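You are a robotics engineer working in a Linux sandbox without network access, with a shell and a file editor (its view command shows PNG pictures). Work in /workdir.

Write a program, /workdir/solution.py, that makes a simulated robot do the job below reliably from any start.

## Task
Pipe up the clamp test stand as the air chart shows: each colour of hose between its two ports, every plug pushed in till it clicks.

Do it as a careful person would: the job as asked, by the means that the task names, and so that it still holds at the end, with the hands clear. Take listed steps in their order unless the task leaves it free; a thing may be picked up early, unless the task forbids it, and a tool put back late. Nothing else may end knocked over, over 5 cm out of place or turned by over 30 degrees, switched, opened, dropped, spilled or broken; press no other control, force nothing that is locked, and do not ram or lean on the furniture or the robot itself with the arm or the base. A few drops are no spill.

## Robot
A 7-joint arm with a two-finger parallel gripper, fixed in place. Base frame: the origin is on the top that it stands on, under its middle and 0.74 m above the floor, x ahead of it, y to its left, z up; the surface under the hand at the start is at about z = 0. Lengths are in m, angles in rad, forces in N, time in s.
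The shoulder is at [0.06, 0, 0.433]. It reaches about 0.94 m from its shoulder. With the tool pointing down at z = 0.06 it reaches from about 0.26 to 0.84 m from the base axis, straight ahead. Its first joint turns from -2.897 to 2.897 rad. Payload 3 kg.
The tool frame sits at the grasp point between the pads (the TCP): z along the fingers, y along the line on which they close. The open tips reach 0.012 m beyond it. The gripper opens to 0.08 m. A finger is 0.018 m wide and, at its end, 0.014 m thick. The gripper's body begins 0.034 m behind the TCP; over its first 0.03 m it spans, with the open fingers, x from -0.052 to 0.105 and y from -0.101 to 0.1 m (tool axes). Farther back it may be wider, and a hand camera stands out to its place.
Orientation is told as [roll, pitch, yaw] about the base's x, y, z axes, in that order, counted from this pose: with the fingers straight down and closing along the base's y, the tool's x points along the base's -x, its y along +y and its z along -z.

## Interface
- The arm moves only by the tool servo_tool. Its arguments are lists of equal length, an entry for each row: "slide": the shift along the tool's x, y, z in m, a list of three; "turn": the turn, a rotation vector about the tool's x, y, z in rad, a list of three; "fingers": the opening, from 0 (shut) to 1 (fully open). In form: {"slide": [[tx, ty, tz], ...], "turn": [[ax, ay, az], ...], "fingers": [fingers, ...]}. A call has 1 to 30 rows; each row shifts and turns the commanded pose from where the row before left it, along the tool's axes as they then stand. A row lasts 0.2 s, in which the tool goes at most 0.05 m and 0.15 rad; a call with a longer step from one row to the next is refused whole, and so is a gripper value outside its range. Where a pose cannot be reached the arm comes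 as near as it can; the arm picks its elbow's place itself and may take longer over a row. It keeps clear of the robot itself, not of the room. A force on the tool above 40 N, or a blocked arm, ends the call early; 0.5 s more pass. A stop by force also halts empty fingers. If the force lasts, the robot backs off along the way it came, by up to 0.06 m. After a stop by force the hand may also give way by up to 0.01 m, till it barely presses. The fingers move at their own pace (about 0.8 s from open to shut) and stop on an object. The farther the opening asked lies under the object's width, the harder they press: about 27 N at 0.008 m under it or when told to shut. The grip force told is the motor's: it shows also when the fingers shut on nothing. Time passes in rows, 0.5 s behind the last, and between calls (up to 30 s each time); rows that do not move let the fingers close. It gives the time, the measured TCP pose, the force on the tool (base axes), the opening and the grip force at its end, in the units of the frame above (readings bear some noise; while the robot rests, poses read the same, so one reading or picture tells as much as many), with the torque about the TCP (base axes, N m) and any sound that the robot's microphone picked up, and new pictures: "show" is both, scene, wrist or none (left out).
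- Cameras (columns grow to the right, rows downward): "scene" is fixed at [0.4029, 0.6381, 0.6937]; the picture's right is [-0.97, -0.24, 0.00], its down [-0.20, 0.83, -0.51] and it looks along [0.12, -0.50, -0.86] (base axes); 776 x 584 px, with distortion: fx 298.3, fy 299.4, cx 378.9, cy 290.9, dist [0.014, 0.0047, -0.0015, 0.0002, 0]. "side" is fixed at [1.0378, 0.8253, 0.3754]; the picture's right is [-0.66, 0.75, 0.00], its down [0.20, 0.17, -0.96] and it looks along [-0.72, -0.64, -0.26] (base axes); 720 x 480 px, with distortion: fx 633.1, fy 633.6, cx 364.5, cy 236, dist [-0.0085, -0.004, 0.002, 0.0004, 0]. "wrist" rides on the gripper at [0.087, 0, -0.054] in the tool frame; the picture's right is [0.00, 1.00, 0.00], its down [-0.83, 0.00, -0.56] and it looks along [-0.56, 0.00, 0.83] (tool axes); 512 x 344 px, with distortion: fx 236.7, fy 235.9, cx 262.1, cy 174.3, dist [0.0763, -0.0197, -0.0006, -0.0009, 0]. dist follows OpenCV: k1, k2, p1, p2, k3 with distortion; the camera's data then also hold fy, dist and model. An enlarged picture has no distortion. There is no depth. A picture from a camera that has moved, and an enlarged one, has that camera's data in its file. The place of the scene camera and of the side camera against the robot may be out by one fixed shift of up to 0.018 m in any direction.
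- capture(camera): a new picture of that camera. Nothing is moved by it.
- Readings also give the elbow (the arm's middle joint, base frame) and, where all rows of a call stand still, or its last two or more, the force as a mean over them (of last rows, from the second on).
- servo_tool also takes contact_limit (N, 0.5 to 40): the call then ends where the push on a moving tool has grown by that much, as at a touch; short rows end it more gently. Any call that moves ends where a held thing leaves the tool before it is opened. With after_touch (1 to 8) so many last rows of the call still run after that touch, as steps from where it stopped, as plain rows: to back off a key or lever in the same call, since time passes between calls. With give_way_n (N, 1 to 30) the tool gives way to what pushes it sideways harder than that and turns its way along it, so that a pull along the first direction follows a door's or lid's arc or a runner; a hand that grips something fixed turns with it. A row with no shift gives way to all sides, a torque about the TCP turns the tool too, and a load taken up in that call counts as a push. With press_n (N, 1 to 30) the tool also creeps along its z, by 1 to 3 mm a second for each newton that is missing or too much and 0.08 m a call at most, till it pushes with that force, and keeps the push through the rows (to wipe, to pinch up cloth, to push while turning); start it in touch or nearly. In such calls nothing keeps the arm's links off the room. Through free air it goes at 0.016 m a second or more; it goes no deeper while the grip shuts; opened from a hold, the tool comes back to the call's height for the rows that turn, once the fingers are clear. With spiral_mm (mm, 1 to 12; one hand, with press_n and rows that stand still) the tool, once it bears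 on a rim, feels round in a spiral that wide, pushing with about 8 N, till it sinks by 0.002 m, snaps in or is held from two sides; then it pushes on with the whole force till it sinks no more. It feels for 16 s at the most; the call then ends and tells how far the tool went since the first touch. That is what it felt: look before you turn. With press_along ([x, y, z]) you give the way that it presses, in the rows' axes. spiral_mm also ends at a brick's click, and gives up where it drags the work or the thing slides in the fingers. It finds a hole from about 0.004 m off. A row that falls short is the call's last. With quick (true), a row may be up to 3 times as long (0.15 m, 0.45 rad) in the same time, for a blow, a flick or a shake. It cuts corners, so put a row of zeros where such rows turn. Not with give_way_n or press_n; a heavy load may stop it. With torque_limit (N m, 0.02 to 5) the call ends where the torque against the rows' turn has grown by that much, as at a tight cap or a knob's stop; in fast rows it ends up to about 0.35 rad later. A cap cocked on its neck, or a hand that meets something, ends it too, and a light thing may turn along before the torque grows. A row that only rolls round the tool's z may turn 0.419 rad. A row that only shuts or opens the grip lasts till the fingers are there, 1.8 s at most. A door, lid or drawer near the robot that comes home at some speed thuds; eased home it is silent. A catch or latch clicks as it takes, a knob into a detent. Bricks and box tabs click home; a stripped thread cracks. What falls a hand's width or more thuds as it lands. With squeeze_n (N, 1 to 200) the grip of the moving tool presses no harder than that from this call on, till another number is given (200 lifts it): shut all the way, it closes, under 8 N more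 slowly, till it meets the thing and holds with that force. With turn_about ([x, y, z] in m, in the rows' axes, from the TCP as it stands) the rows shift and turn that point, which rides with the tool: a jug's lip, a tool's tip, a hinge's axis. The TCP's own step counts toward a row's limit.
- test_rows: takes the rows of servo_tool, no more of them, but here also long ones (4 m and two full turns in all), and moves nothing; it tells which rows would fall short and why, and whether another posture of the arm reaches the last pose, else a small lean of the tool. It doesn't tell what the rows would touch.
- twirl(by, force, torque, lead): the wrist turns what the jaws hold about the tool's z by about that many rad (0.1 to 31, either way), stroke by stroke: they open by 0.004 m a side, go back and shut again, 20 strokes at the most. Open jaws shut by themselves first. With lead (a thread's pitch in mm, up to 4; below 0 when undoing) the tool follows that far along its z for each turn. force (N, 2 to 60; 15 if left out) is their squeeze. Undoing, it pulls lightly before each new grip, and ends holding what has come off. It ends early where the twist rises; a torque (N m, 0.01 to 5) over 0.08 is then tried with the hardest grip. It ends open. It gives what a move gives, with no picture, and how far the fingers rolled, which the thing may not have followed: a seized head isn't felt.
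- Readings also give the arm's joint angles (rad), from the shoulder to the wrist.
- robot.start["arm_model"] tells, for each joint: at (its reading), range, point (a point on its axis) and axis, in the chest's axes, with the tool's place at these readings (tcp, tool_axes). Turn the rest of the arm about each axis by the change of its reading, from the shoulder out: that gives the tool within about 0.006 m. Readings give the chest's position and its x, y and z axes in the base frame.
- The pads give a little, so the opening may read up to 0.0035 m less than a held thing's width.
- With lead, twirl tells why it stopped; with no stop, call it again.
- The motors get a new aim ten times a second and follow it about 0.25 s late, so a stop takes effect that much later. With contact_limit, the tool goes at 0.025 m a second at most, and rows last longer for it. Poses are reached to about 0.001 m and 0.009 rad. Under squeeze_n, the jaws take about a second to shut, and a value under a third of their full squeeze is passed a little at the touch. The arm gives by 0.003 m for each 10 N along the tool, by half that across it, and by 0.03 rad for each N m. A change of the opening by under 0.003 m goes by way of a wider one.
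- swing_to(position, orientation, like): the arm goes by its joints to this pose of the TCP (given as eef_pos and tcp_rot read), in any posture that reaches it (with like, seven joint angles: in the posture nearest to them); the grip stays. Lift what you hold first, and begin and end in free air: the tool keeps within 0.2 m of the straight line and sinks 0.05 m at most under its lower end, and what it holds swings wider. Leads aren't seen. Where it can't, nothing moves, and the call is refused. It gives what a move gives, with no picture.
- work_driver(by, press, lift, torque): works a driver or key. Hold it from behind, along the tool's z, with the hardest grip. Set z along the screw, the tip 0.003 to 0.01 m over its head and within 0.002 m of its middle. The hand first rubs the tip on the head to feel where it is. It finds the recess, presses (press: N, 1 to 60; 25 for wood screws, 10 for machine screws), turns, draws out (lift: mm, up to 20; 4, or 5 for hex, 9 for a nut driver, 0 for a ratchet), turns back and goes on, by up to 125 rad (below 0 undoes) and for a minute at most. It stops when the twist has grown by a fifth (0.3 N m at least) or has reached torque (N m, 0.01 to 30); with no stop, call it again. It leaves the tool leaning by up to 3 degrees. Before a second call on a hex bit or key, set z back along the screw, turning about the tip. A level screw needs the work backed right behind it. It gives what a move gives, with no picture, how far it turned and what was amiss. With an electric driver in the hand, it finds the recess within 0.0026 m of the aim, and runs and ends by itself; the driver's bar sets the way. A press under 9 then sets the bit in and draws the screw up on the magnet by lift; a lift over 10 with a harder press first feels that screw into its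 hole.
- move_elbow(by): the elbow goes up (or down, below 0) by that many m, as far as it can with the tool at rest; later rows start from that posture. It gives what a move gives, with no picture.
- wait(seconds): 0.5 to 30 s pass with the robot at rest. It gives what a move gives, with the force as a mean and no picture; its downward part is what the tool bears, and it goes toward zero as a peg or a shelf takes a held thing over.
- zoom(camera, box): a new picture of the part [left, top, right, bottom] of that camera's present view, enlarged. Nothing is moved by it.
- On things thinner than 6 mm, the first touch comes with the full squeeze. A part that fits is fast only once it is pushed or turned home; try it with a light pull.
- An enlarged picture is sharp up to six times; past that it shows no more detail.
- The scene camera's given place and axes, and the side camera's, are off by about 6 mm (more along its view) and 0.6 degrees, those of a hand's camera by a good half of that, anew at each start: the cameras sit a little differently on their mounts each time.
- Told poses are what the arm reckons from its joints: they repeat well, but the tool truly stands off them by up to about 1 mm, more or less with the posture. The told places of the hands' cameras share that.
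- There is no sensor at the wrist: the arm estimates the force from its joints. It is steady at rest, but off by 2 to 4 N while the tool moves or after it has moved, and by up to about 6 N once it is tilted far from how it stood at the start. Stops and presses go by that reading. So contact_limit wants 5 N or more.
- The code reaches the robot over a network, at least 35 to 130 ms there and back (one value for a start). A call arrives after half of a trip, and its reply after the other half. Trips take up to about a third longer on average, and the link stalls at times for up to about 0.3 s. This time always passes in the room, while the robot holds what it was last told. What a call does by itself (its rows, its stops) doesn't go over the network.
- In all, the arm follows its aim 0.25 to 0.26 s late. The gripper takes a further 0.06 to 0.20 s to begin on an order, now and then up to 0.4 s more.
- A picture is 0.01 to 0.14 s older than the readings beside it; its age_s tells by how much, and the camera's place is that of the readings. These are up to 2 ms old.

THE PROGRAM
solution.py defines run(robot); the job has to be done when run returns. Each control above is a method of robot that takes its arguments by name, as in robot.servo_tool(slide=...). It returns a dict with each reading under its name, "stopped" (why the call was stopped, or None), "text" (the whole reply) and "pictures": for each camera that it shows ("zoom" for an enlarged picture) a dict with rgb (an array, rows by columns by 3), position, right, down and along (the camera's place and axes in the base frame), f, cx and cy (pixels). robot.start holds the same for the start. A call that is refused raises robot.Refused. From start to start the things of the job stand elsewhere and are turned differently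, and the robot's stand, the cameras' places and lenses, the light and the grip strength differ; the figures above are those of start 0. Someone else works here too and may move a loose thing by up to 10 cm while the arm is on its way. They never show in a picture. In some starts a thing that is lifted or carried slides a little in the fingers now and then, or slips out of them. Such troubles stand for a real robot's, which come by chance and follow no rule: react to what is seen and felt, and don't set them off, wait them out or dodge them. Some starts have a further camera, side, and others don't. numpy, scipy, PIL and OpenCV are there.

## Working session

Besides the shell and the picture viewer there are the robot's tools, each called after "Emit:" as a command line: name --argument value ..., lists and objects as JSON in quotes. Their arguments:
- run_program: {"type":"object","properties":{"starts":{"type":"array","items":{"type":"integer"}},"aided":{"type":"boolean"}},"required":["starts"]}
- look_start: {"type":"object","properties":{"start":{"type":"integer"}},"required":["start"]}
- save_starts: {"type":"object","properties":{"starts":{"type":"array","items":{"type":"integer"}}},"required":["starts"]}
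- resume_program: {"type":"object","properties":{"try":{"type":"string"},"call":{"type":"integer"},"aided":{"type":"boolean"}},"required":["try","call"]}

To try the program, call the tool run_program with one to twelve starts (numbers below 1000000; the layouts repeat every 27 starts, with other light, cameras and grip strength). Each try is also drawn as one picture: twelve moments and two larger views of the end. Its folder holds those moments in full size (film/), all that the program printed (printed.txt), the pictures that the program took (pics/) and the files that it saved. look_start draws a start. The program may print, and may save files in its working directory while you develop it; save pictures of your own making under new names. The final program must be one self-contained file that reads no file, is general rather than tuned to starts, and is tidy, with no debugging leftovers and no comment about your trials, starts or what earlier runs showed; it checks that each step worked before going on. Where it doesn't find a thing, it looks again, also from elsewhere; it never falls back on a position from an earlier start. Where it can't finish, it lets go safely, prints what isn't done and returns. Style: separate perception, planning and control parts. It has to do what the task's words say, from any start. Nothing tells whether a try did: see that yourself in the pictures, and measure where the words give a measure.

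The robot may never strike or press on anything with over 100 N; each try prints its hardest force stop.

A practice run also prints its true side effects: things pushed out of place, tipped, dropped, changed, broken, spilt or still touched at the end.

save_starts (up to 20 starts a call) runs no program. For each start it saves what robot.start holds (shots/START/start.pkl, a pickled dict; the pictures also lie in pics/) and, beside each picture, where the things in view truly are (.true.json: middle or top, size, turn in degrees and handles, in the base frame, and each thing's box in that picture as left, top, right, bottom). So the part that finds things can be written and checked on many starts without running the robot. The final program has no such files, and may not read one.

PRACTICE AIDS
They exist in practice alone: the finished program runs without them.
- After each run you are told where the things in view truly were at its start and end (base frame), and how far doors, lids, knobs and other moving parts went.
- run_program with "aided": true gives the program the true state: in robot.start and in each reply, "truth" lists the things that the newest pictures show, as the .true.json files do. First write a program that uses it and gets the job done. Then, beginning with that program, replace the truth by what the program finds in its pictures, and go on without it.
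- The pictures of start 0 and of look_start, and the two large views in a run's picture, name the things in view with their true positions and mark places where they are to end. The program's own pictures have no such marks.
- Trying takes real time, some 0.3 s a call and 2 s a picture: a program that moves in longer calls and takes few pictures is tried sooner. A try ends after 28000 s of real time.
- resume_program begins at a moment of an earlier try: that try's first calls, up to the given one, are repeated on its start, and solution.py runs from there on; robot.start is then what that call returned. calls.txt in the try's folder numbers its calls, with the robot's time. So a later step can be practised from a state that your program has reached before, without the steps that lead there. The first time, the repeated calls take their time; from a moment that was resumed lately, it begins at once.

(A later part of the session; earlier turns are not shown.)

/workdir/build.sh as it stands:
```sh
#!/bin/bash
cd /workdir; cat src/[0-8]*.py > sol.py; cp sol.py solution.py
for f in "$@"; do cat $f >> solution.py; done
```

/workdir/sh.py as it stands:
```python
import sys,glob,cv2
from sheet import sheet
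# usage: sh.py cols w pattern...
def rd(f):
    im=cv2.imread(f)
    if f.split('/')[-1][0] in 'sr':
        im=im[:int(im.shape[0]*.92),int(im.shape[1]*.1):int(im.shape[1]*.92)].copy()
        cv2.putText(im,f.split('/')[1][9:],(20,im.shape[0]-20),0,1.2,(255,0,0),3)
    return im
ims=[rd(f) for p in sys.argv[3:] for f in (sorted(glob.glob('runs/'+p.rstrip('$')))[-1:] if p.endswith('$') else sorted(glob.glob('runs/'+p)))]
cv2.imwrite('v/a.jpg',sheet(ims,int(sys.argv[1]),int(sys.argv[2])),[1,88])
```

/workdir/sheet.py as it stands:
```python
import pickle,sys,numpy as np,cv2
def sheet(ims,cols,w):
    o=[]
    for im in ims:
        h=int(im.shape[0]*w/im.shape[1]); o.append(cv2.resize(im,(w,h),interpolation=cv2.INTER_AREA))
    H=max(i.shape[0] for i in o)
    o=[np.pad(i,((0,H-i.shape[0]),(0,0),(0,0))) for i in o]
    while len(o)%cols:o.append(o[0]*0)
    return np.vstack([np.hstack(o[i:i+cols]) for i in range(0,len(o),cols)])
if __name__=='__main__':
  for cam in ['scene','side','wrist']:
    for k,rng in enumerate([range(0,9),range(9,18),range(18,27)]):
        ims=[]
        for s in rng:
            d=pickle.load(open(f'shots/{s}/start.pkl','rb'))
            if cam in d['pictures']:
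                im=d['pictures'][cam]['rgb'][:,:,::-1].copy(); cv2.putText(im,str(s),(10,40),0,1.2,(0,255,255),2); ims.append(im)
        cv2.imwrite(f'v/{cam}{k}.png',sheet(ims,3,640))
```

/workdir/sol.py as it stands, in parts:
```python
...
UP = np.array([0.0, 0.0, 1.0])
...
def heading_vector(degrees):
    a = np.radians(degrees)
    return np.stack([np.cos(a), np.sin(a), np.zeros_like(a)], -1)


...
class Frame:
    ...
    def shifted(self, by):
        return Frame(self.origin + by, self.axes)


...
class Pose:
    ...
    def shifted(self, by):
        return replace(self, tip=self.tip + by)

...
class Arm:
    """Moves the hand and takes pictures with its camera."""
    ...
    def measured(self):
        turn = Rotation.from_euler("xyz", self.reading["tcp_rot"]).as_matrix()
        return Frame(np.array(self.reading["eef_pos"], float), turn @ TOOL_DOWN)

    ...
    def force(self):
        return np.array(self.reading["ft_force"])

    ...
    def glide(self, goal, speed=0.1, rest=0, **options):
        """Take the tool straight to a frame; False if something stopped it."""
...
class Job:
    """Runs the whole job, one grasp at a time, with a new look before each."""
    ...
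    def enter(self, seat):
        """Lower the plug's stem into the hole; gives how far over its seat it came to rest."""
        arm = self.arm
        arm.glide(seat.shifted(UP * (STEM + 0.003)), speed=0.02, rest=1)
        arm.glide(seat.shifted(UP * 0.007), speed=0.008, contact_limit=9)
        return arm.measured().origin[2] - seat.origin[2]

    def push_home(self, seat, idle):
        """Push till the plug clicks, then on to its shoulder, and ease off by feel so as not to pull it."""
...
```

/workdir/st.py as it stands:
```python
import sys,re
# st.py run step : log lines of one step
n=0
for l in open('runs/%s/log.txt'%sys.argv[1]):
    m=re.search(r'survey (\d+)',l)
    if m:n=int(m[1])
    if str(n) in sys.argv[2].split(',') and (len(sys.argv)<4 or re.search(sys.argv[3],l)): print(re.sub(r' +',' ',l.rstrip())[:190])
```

View /workdir/v/b.jpg

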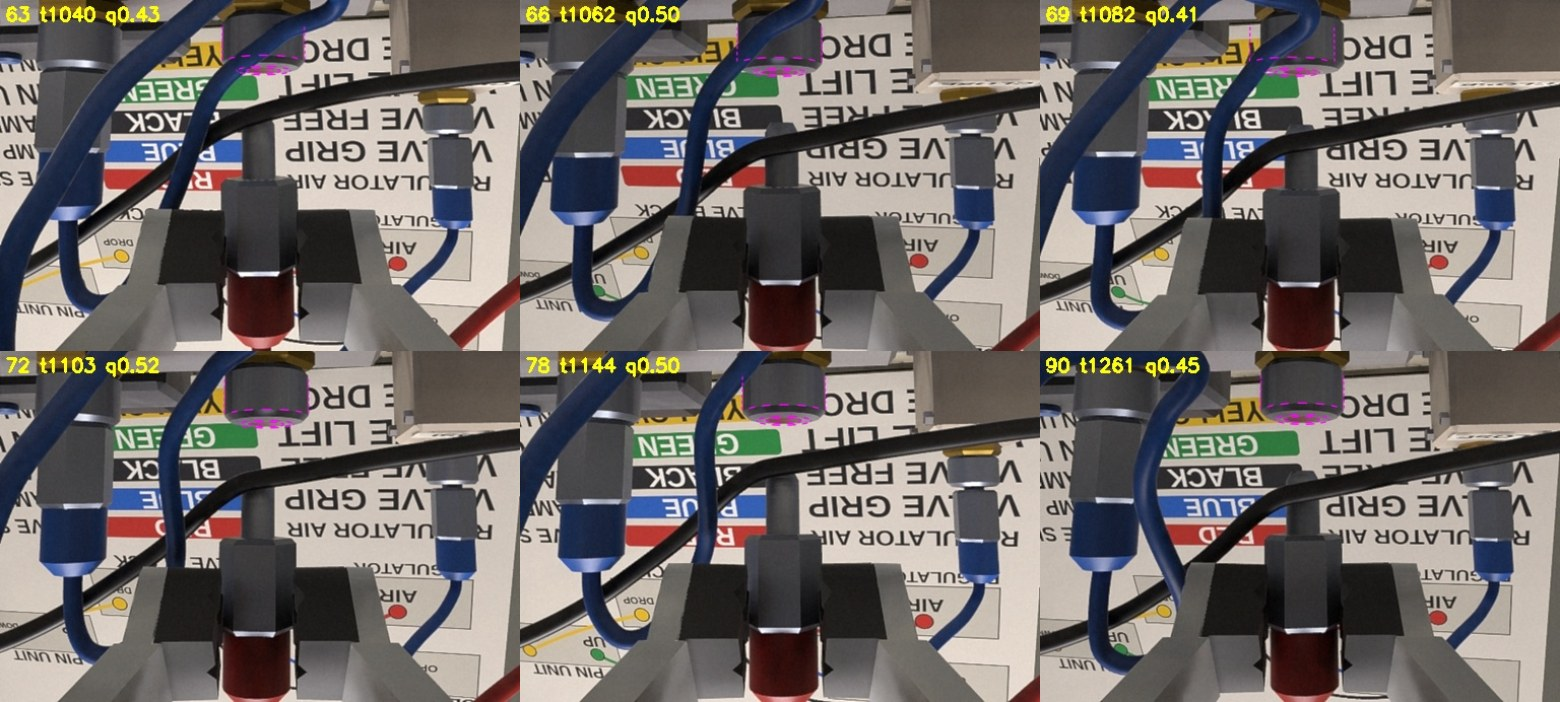

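View /workdir/v/a.jpg

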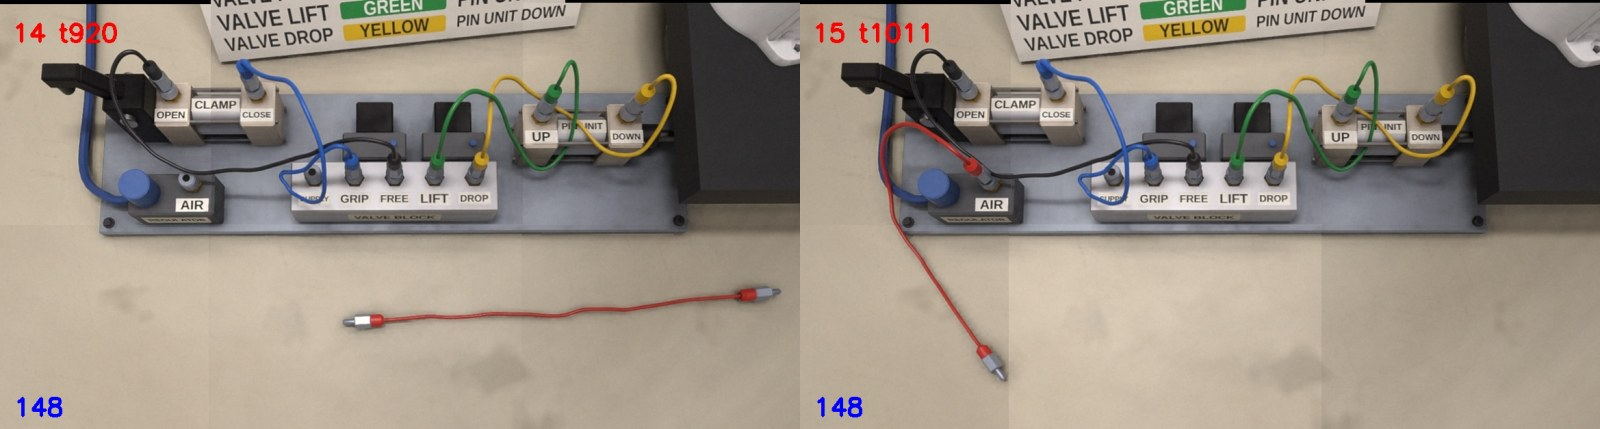

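```bash
cd /workdir && grep -n "heard" runs/028_start148/log.txt | cut -c1-220; python st.py 028_start148 26 | grep -B14 -A3 heard | cut -c1-200; cat tails/sweep.py; sed -n '828,834p' runs/028_start148/calls.txt | cut -c1-150
```

```text
71: 103.9 c100     servo [0.6536, 0.0956, 0.0878] h152 l-46 F [-1.9, -2.9, 11.2] w 0.0129    heard: snap
126: 163.5 c158     servo [0.4184, 0.1838, 0.0773] h148 l-42 F [3.6, 0.5, 12.4] w 0.0139    heard: snap
187: 250.3 c222     servo [0.1957, 0.1205, 0.0904] h388 l-47 F [-0.8, 0.2, 8.8] w 0.0145    heard: snap
271: 377.3 c319     servo [0.3437, 0.1867, 0.0778] h460 l-56 F [-1.2, 3.0, 10.3] w 0.0129    heard: snap
328: 459.0 c380     servo [0.2819, 0.124, 0.0873] h416 l-45 F [-2.6, 0.9, 10.7] w 0.0149    heard: snap
403: 576.4 c470     servo [0.3882, 0.1868, 0.0784] h448 l-54 F [-2.4, 0.8, 11.9] w 0.0129    heard: snap
497: 727.5 c576     servo [0.5843, 0.0984, 0.0891] h392 l-37 F [5.1, 4.9, 16.4] w 0.0129    heard: snap
599: 896.4 c706     servo [0.473, 0.1854, 0.0767] h80 l-45 F [-2.0, 0.3, 8.8] w 0.0129    heard: snap
662: 986.0 c775     servo [0.6356, 0.19, 0.0761] h136 l-46 F [-0.7, 0.0, 21.2] w 0.0145    heard: snap
1876:2416.6 c1941     swing [0.4112, 0.3434, 0.0567] h146 l45 F [-1.1, 0.2, 0.9] w 0.0145    heard: pop
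2396.6 c1930 servo [0.5175, 0.1868, 0.1036] h432 l-44 F [0.7, 2.3, -0.5] w 0.0145
2397.4 c1931 servo [0.5174, 0.1868, 0.1033] h432 l-44 F [0.2, 2.3, -0.5] w 0.0145
2398.7 c1932 servo [0.5175, 0.1868, 0.0938] h432 l-44 F [2.4, 0.5, 2.0] w 0.0145
2400.3 c1933 servo [0.5216, 0.2005, 0.0934] h432 l-44 F [0.4, -0.5, 1.0] w 0.0145
2402.8 c1934 servo [0.5129, 0.1734, 0.094] h432 l-44 F [0.3, 4.0, 1.0] w 0.0145
2404.6 c1935 servo [0.5174, 0.1868, 0.1032] h432 l-44 F [0.9, 1.0, 1.0] w 0.0145
2404.6 c1935 !! plug_in the plug did not go into valve SUPPLY
2404.6 c1935 > set_down
2404.6 c1935 < find_landing red [0.6419 0.1836 0.0905] 0.290 [0.4299 0.1774 0. ] -> Grasp(2.1 red Pose([0.4113 0.3428 0.016 ] h145 l45.0) plug tail 0.00)
2407.4 c1936 swing [0.5169, 0.1871, 0.1798] h426 l-44 F [0.6, 2.5, -1.3] w 0.0145
2409.3 c1937 swing [0.4915, 0.2263, 0.1903] h368 l-14 F [0.1, -0.3, 0.2] w 0.0145
2411.3 c1938 swing [0.4648, 0.2651, 0.1998] h301 l-1 F [0.3, -0.7, 1.4] w 0.0145
2413.4 c1939 swing [0.4381, 0.3041, 0.1798] h225 l9 F [0.4, -1.2, -0.7] w 0.0145
2415.4 c1940 swing [0.4183, 0.3388, 0.16] h154 l45 F [13.6, -9.6, -2.7] w 0.0145
2416.6 c1941 swing [0.4112, 0.3434, 0.0567] h146 l45 F [-1.1, 0.2, 0.9] w 0.0145 heard: pop
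2418.5 c1942 servo [0.4115, 0.3428, 0.0206] h145 l45 F [0.4, 1.0, 1.8] w 0.0145
2418.5 c1942 > let_go
2419.9 c1943 servo [0.4113, 0.3427, 0.0205] h145 l45 F [1.3, 1.1, 2.1] w 0.0224

def run(robot):
    st=robot.start
    arm=Arm.__new__(Arm); arm.robot=robot; arm.reading=st; arm.aim=arm.measured(); arm.opening=0; arm.holding=None; arm.clicked=False
    def show(tag): r=arm.reading; print(tag, r['time_s'], r['eef_pos'], r['tcp_rot'], r['ft_force'], r['grip_width'], r.get('stopped'), arm.clicked)
    def snap(n): cv2.imwrite('z%d.jpg'%n, robot.zoom(camera='wrist',box=[170,40,352,162])['pictures']['zoom']['rgb'][:,:,::-1])
    show('start'); snap(0)
    if abs(st['time_s']-332)<1.5:
        print(st['joint angles'], st['elbow'])
        arm.shift(UP*-.002,speed=.008); print(arm.reading['text']); snap(1)
        for k in range(3):
            arm.shift(UP*.0015,speed=.008); show('up'); print(arm.reading['joint angles'], arm.reading['elbow'])
        snap(2); return
    h=heading_vector(heading_of(arm.aim.axes[:,1])+90)
    d=np.array([.001,-.0005,.0006]) if abs(st['time_s']-966)<2 else np.zeros(3)
    seat=arm.aim.shifted(d-UP*.024)
    first=-.014 if abs(st['time_s']-966)<2 else 0
    arm.glide(seat.shifted(UP*.024+first*h),speed=.02)
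    for k,a in enumerate((first,.014,-.014)):
        arm.glide(seat.shifted(UP*.0145+a*h),speed=.015,contact_limit=9); show(a); snap(k+1)
    arm.glide(seat.shifted(UP*.024),speed=.02,rest=1); snap(4)
    job=Job.__new__(Job); job.arm=arm
    if job.enter(seat): show('in'); job.push_home(seat)
    show('end'); snap(5)
828 1038.3 s swing_to
829 1039.5 s swing_to
830 1040.2 s servo_tool
831 1040.3 s zoom
832 1041.6 s servo_tool
833 1043.3 s servo_tool
834 1045.1 s servo_tool
```

```bash
cd /workdir && python st.py 028_start148 10 | sed -n '/< sight/,$p' | cut -c1-170 | head -50; python sh.py 3 620 '028_start148/r1[6-9].jpg' '028_start148/r2[0-7].jpg'
```

```text
 714.1 c565 < sight clamp CLOSE 392.000 -> Pose([0.5791 0.0957 0.0885] h392 l-37.2)
 715.7 c566 servo [0.5793, 0.0962, 0.1048] h392 l-37 F [0.6, 1.9, 0.4] w 0.0129
 717.5 c567 servo [0.58, 0.096, 0.0985] h392 l-37 F [-0.9, 1.1, 8.0] w 0.0129
 717.5 c567 < enter . -> 0.010
 719.0 c568 servo [0.5786, 0.0957, 0.1125] h392 l-37 F [-1.3, 1.1, -0.2] w 0.0129
 719.8 c569 servo [0.5786, 0.0956, 0.1123] h392 l-37 F [-1.1, 0.9, 0.0] w 0.0129
 719.8 c570 fit 43 plug_edges q0.50 Part([0.5733 0.0914 0.1029] [ 0.005 -0.009 -1. ]) moved [-0.0581 0.6311 -0.8057] tool [ 0.1 0.7 12. ] ang 37.2 0.6
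 719.8 c570 fit 44 plug_edges q0.48 Part([0.5724 0.0908 0.1028] [ 0.008 -0.004 -1. ]) moved [-1.0311 0.0455 -0.9131] tool [-0.8 0.6 12.8] ang 37.5 0.5
 719.8 c570 fit 45 port_edges q0.59 Part([0.5732 0.0905 0.0703] [-0. 0. 1.]) moved [ 0.2227 -0.9894 -0.202 ] tool [19.4 1.3 38.3] ang -142.8 -0.0
 719.8 c570 < sight clamp CLOSE 392.000 -> Pose([0.579 0.0949 0.0894] h392 l-37.2)
 721.2 c571 servo [0.5805, 0.0962, 0.1058] h392 l-37 F [0.1, 0.4, 1.5] w 0.0129
 722.9 c572 servo [0.5805, 0.096, 0.0987] h392 l-37 F [-1.8, 1.9, 6.3] w 0.0129
 722.9 c572 < enter . -> 0.009
 724.7 c573 servo [0.5829, 0.0971, 0.0945] h392 l-37 F [0.0, 3.4, 17.5] w 0.0129
 725.6 c574 servo [0.5836, 0.0977, 0.0934] h392 l-37 F [1.7, 3.0, 19.7] w 0.0129
 726.6 c575 servo [0.5842, 0.0981, 0.0905] h392 l-37 F [4.3, 5.8, 14.0] w 0.0129
 727.5 c576 servo [0.5843, 0.0984, 0.0891] h392 l-37 F [5.1, 4.9, 16.4] w 0.0129 heard: snap
 728.3 c577 servo [0.5848, 0.0985, 0.0889] h392 l-37 F [4.6, 6.3, 19.3] w 0.0129
 729.0 c578 servo [0.5849, 0.0984, 0.0891] h392 l-37 F [4.4, 6.0, 18.0] w 0.0129
 729.8 c579 servo [0.5849, 0.0984, 0.0891] h392 l-37 F [5.2, 6.3, 14.9] w 0.0129
 730.5 c580 servo [0.5849, 0.0984, 0.0891] h392 l-37 F [6.4, 6.4, 12.1] w 0.0129
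 731.3 c581 servo [0.5848, 0.0983, 0.0892] h392 l-37 F [8.7, 6.6, 6.1] w 0.0129
 732.0 c582 servo [0.5845, 0.0983, 0.0893] h392 l-37 F [9.4, 5.0, 3.7] w 0.0129
 732.0 c582 > let_go
 734.2 c583 servo [0.5851, 0.0986, 0.0895] h392 l-37 F [0.1, 1.8, -0.3] w 0.0221
 735.6 c584 servo [0.5957, 0.1057, 0.1099] h392 l-37 F [-1.8, 1.5, -0.5] w 0.0221
 736.7 c585 servo [0.6209, 0.1216, 0.1495] h392 l-37 F [-0.1, 1.9, -1.9] w 0.0218
 738.9 c586 servo [0.621, 0.1209, 0.3007] h392 l-37 F [0.8, 1.5, -2.3] w 0.0221
 740.2 c587 servo [0.621, 0.1209, 0.3007] h392 l-37 F [1.0, 2.1, -2.5] w 0.0795
 744.6 c588 swing [0.3603, 0.2678, 0.4368] h270 l22 F [1.6, 2.7, -1.3] w 0.0795
 745.4 c589 servo [0.3604, 0.2677, 0.4369] h270 l22 F [1.6, 2.5, -1.2] w 0.0795
 747.9 c596 swing [0.5398, 0.2675, 0.4373] h270 l22 F [1.5, 1.5, -0.4] w 0.0795
 748.6 c597 servo [0.5398, 0.2674, 0.4371] h270 l22 F [1.8, 1.6, 0.1] w 0.0795
 750.6 c604 swing [0.4296, 0.4192, 0.4228] h270 l40 F [1.4, 1.5, -0.3] w 0.0795
 751.4 c605 servo [0.4298, 0.4191, 0.4228] h270 l40 F [0.3, 1.1, -0.9] w 0.0795
```

View /workdir/v/a.jpg

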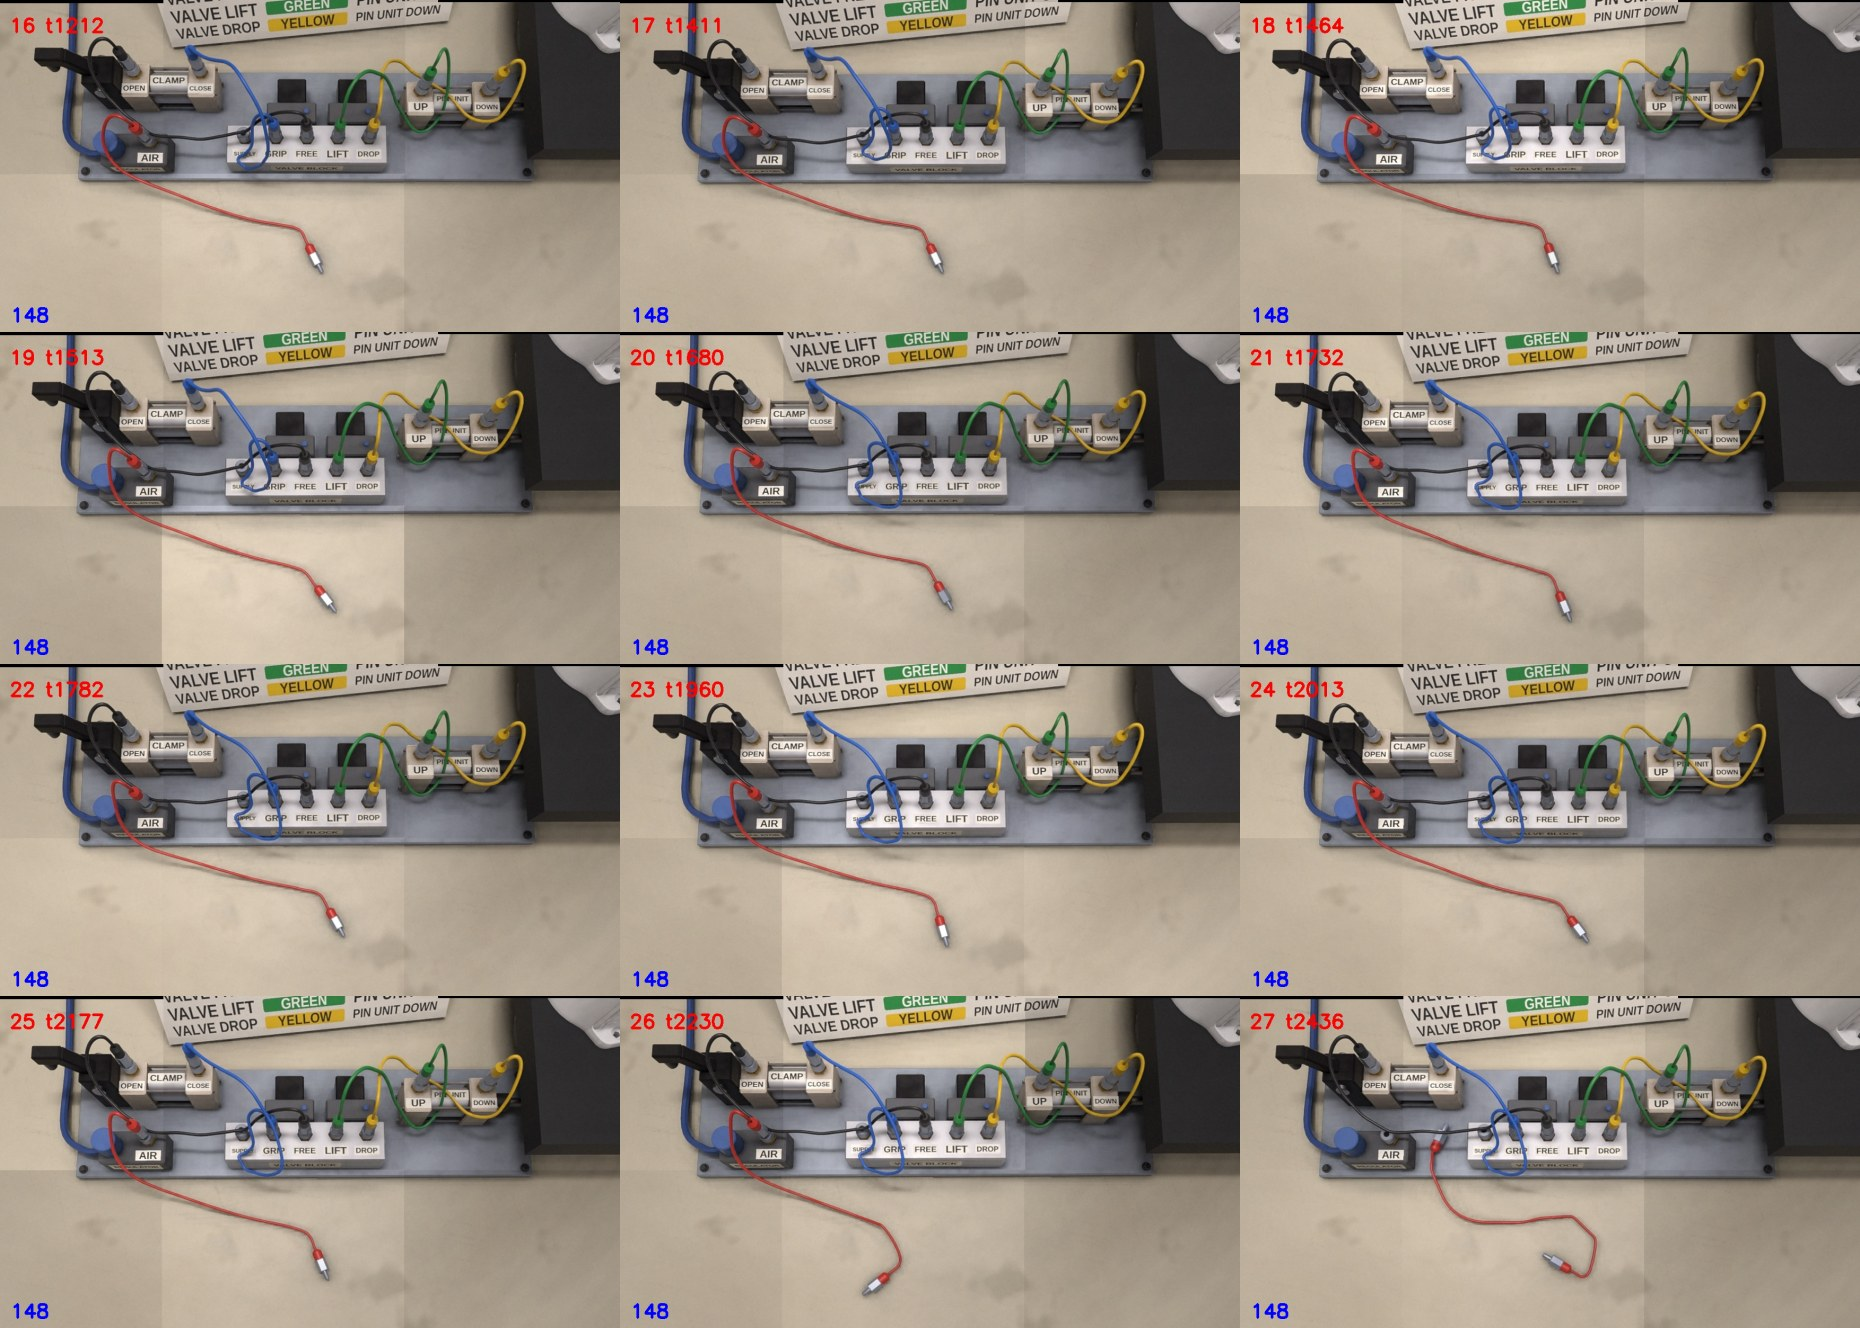

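```bash
cd /workdir && cat > tails/sweep.py <<'E'

def run(robot):
    st=robot.start
    arm=Arm.__new__(Arm); arm.robot=robot; arm.reading=st; arm.aim=arm.measured(); arm.opening=0; arm.holding=None; arm.clicked=False
    def show(tag): r=arm.reading; print(tag, r['time_s'], r['eef_pos'], r['ft_force'], r['grip_width'], r.get('stopped'), arm.clicked)
    N=[0]
    def snap(): cv2.imwrite('z%02d.jpg'%N[0], robot.zoom(camera='wrist',box=[140,20,382,182])['pictures']['zoom']['rgb'][::-1,::-1,::-1]); N[0]+=1
    show('start'); snap()
    h=heading_vector(84.)
    seat=arm.aim.shifted(-UP*.0237)
    for a,z in ((0,.05),(.022,.05),(.022,.0145),(0,.0145),(-.03,.0145),(0,.0145)):
        arm.glide(seat.shifted(UP*z+a*h),speed=.02,contact_limit=9); show((a,z)); snap()
    job=Job.__new__(Job); job.arm=arm
    idle=arm.force[2]
    hh=job.enter(seat); show(('in',hh)); snap()
    if hh<.0095: job.push_home(seat,idle)
    show('end'); snap()
E
./build.sh tails/sweep.py
```

```text
(no output)
```

Emit:
resume_program --try "028_start148" --call 843

```text
start 148: the program ran to its end; ended at 1076 s after 25 calls; force stops 0; side effects: air hose red b is still touched; air hose blue is still touched; picture: runs/029_start148/film.png
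truly, at the start (base frame, m): green air hose middle [0.4, 0.413, 0.004]; green air plug middle [0.621, 0.406, 0.007], turned -91.0 degrees; green air plug middle [0.18, 0.413, 0.007], turned -91.0 degrees; black air hose middle [0.501, 0.389, 0.004]; black air plug middle [0.719, 0.364, 0.007], turned -98.0 degrees; black air plug middle [0.281, 0.389, 0.007], turned -86.0 degrees; red air hose middle [0.246, 0.305, 0.004]; red air plug middle [0.466, 0.321, 0.007], turned -86.0 degrees; red air plug middle [0.025, 0.296, 0.007], turned -87.0 degrees; yellow air hose middle [0.502, 0.305, 0.004]; yellow air plug middle [0.722, 0.318, 0.007], turned -86.0 degrees; yellow air plug middle [0.282, 0.285, 0.007], turned -85.0 degrees; blue air hose middle [0.283, 0.254, 0.004]; blue air plug middle [0.503, 0.261, 0.007], turned -89.0 degrees; blue air plug middle [0.062, 0.252, 0.007], turned -89.0 degrees; air chart middle [0.434, -0.099, 0.133], turned -174.0 degrees
truly, at the end (base frame, m): green air hose middle [0.306, 0.141, 0.09]; green air plug middle [0.277, 0.116, 0.08], turned -65.0 degrees; green air plug middle [0.388, 0.177, 0.068], turned 59.0 degrees; black air hose middle [0.585, 0.155, 0.08]; black air plug middle [0.662, 0.091, 0.08], turned 61.0 degrees; black air plug middle [0.43, 0.177, 0.068], turned -158.0 degrees; red air hose middle [0.63, 0.177, 0.095]; red air plug middle [0.642, 0.184, 0.07], turned 71.0 degrees; red air plug middle [0.514, 0.178, 0.07], turned 27.0 degrees; yellow air hose middle [0.261, 0.132, 0.088]; yellow air plug middle [0.188, 0.116, 0.08], turned -91.0 degrees; yellow air plug middle [0.346, 0.177, 0.068], turned 72.0 degrees; blue air hose middle [0.506, 0.171, 0.106]; blue air plug middle [0.573, 0.091,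 0.081], turned 179.0 degrees; blue air plug middle [0.472, 0.177, 0.068], turned -10.0 degrees; air chart middle [0.434, -0.099, 0.133], turned -174.0 degrees
start 1053.3 [0.5159, 0.1903, 0.0999] [-0.6, 2.2, -1.2] 0.0139 None False
(0, 0.05) 1055.5 [0.516, 0.1901, 0.1264] [-1.3, 1.5, -1.1] 0.0139 None False
(0.022, 0.05) 1057.3 [0.5184, 0.2118, 0.1259] [-2.6, 1.0, 0.3] 0.0139 None False
(0.022, 0.0145) 1059.7 [0.5179, 0.2126, 0.0908] [0.3, 0.7, 1.3] 0.0139 None False
(0, 0.0145) 1061.5 [0.5163, 0.1909, 0.0901] [-0.8, 2.5, -0.7] 0.0139 None False
(-0.03, 0.0145) 1063.7 [0.5132, 0.1619, 0.0913] [-1.8, 5.3, 1.1] 0.0139 None False
(0, 0.0145) 1065.9 [0.5157, 0.191, 0.0904] [-0.8, 0.7, 1.1] 0.0139 None False
('in', np.float64(0.008099999999999996)) 1068.6 [0.5158, 0.1909, 0.0843] [-1.7, 1.0, 7.2] 0.0139 None False
end 1076.0 [0.5158, 0.191, 0.0777] [-2.1, 2.4, 7.0] 0.0139 None False
```

```bash
cd /workdir && python sh.py 3 520 '029_start148/z*.jpg'; python st.py 028_start148 14 | sed -n '/< sight/,$p' | cut -c1-170 | head -20
```

```text
 978.3 c769 < sight regulator AIR 136.000 -> Pose([0.6351 0.1893 0.077 ] h136 l-45.2)
 979.7 c770 servo [0.635, 0.1899, 0.0929] h136 l-45 F [2.1, 1.9, 1.5] w 0.0145
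 981.4 c771 servo [0.6352, 0.1899, 0.0852] h136 l-45 F [1.6, 0.4, 6.9] w 0.0145
 981.4 c771 < enter . -> 0.008
 983.2 c772 servo [0.635, 0.1899, 0.0792] h136 l-45 F [-1.7, -0.2, 15.3] w 0.0145
 984.1 c773 servo [0.6352, 0.1901, 0.0788] h136 l-46 F [-2.5, -1.0, 19.9] w 0.0145
 985.1 c774 servo [0.6353, 0.1901, 0.0782] h136 l-46 F [-0.6, 0.7, 20.9] w 0.0145
 986.0 c775 servo [0.6356, 0.19, 0.0761] h136 l-46 F [-0.7, 0.0, 21.2] w 0.0145 heard: snap
 986.8 c776 servo [0.6356, 0.19, 0.076] h136 l-46 F [-1.7, -0.6, 25.1] w 0.0145
 987.5 c777 servo [0.6356, 0.1899, 0.076] h136 l-46 F [-1.4, 1.0, 22.4] w 0.0145
 988.3 c778 servo [0.6356, 0.1899, 0.076] h136 l-46 F [-0.7, 1.4, 19.7] w 0.0145
 989.0 c779 servo [0.6356, 0.1898, 0.076] h136 l-46 F [-0.1, 1.8, 17.1] w 0.0145
 989.8 c780 servo [0.6357, 0.1898, 0.076] h136 l-45 F [-3.0, 1.4, 14.5] w 0.0145
 990.5 c781 servo [0.6357, 0.1898, 0.0761] h136 l-45 F [-1.7, 1.9, 8.9] w 0.0145
 991.3 c782 servo [0.6357, 0.1898, 0.0761] h136 l-45 F [-1.2, 2.2, 6.5] w 0.0145
 991.3 c782 > let_go
 993.0 c783 servo [0.6357, 0.1898, 0.0762] h136 l-45 F [0.9, 1.0, -0.4] w 0.0224
 994.4 c784 servo [0.6199, 0.2039, 0.095] h136 l-45 F [0.3, 2.0, -1.0] w 0.0224
 995.5 c785 servo [0.5943, 0.2279, 0.1304] h136 l-45 F [1.1, -0.5, -0.4] w 0.0224
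 997.9 c786 servo [0.5941, 0.2288, 0.2994] h136 l-45 F [-0.5, 0.7, 0.4] w 0.0224
```

View /workdir/v/a.jpg

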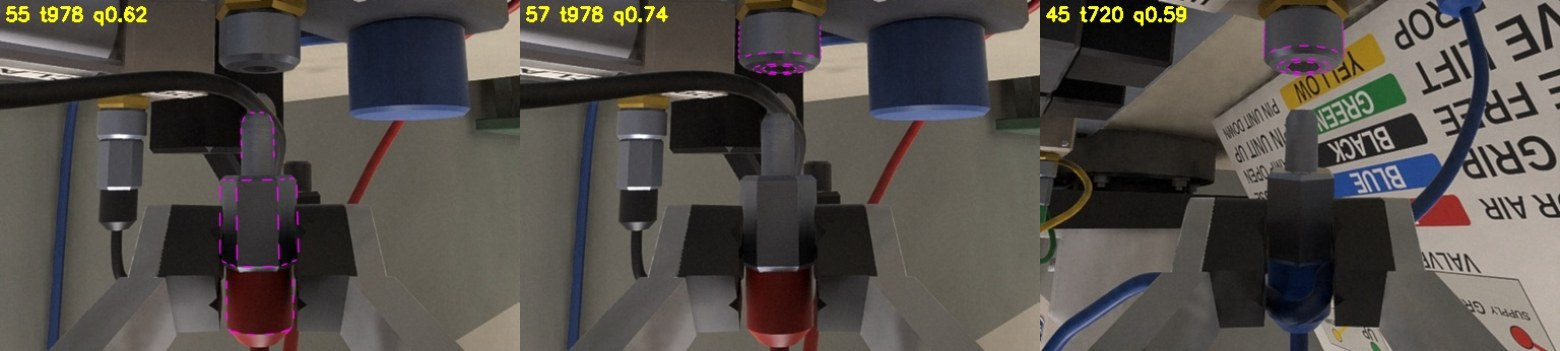

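```bash
cd /workdir && sed -i 's/box=\[140,20,382,182\]/box=[170,130,352,252]/' tails/sweep.py && ./build.sh tails/sweep.py && python sh.py 3 520 '028_start148/f05[57].jpg' 028_start148/f045.jpg && cp v/a.jpg v/b.jpg
```

```text
(no output)
```

Emit:
resume_program --try "028_start148" --call 843

```text
start 148: the program ran to its end; ended at 1076 s after 25 calls; force stops 0; side effects: air hose red b is still touched; air hose blue is still touched; picture: runs/030_start148/film.png
truly, at the start (base frame, m): green air hose middle [0.4, 0.413, 0.004]; green air plug middle [0.621, 0.406, 0.007], turned -91.0 degrees; green air plug middle [0.18, 0.413, 0.007], turned -91.0 degrees; black air hose middle [0.501, 0.389, 0.004]; black air plug middle [0.719, 0.364, 0.007], turned -98.0 degrees; black air plug middle [0.281, 0.389, 0.007], turned -86.0 degrees; red air hose middle [0.246, 0.305, 0.004]; red air plug middle [0.466, 0.321, 0.007], turned -86.0 degrees; red air plug middle [0.025, 0.296, 0.007], turned -87.0 degrees; yellow air hose middle [0.502, 0.305, 0.004]; yellow air plug middle [0.722, 0.318, 0.007], turned -86.0 degrees; yellow air plug middle [0.282, 0.285, 0.007], turned -85.0 degrees; blue air hose middle [0.283, 0.254, 0.004]; blue air plug middle [0.503, 0.261, 0.007], turned -89.0 degrees; blue air plug middle [0.062, 0.252, 0.007], turned -89.0 degrees; air chart middle [0.434, -0.099, 0.133], turned -174.0 degrees
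truly, at the end (base frame, m): green air hose middle [0.306, 0.141, 0.09]; green air plug middle [0.277, 0.116, 0.08], turned -65.0 degrees; green air plug middle [0.388, 0.177, 0.068], turned 59.0 degrees; black air hose middle [0.585, 0.155, 0.08]; black air plug middle [0.662, 0.091, 0.08], turned 61.0 degrees; black air plug middle [0.43, 0.177, 0.068], turned -158.0 degrees; red air hose middle [0.63, 0.177, 0.095]; red air plug middle [0.642, 0.184, 0.07], turned 71.0 degrees; red air plug middle [0.514, 0.178, 0.07], turned 26.0 degrees; yellow air hose middle [0.261, 0.132, 0.088]; yellow air plug middle [0.346, 0.177, 0.068], turned 72.0 degrees; blue air hose middle [0.506, 0.171, 0.106]; blue air plug middle [0.573, 0.091, 0.081], turned 179.0 degrees; blue air plug middle [0.472, 0.177, 0.068], turned -10.0 degrees; air chart middle [0.434, -0.099, 0.133], turned -174.0 degrees
start 1053.3 [0.5159, 0.1903, 0.0999] [-0.6, 2.2, -1.2] 0.0139 None False
(0, 0.05) 1055.5 [0.516, 0.1901, 0.1264] [-1.3, 1.5, -1.1] 0.0139 None False
(0.022, 0.05) 1057.3 [0.5185, 0.2117, 0.1259] [-2.8, 1.1, 0.1] 0.0139 None False
(0.022, 0.0145) 1059.7 [0.518, 0.2126, 0.0907] [0.3, 0.9, 1.7] 0.0139 None False
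(0, 0.0145) 1061.5 [0.5162, 0.1904, 0.0902] [-1.2, 2.7, -0.7] 0.0139 None False
(-0.03, 0.0145) 1063.7 [0.5124, 0.1624, 0.0913] [-1.5, 5.2, 1.4] 0.0139 None False
(0, 0.0145) 1065.8 [0.5157, 0.1914, 0.0904] [-0.8, 0.8, 1.1] 0.0139 None False
('in', np.float64(0.008199999999999999)) 1068.6 [0.5158, 0.1912, 0.0844] [-1.9, 1.0, 7.9] 0.0139 None False
end 1076.0 [0.5158, 0.1911, 0.0778] [-2.4, 2.5, 6.8] 0.0139 None False
```

```bash
cd /workdir && python sh.py 3 520 '030_start148/z*.jpg' '028_start148/f057.jpg' 028_start148/f045.jpg
```

```text
(no output)
```

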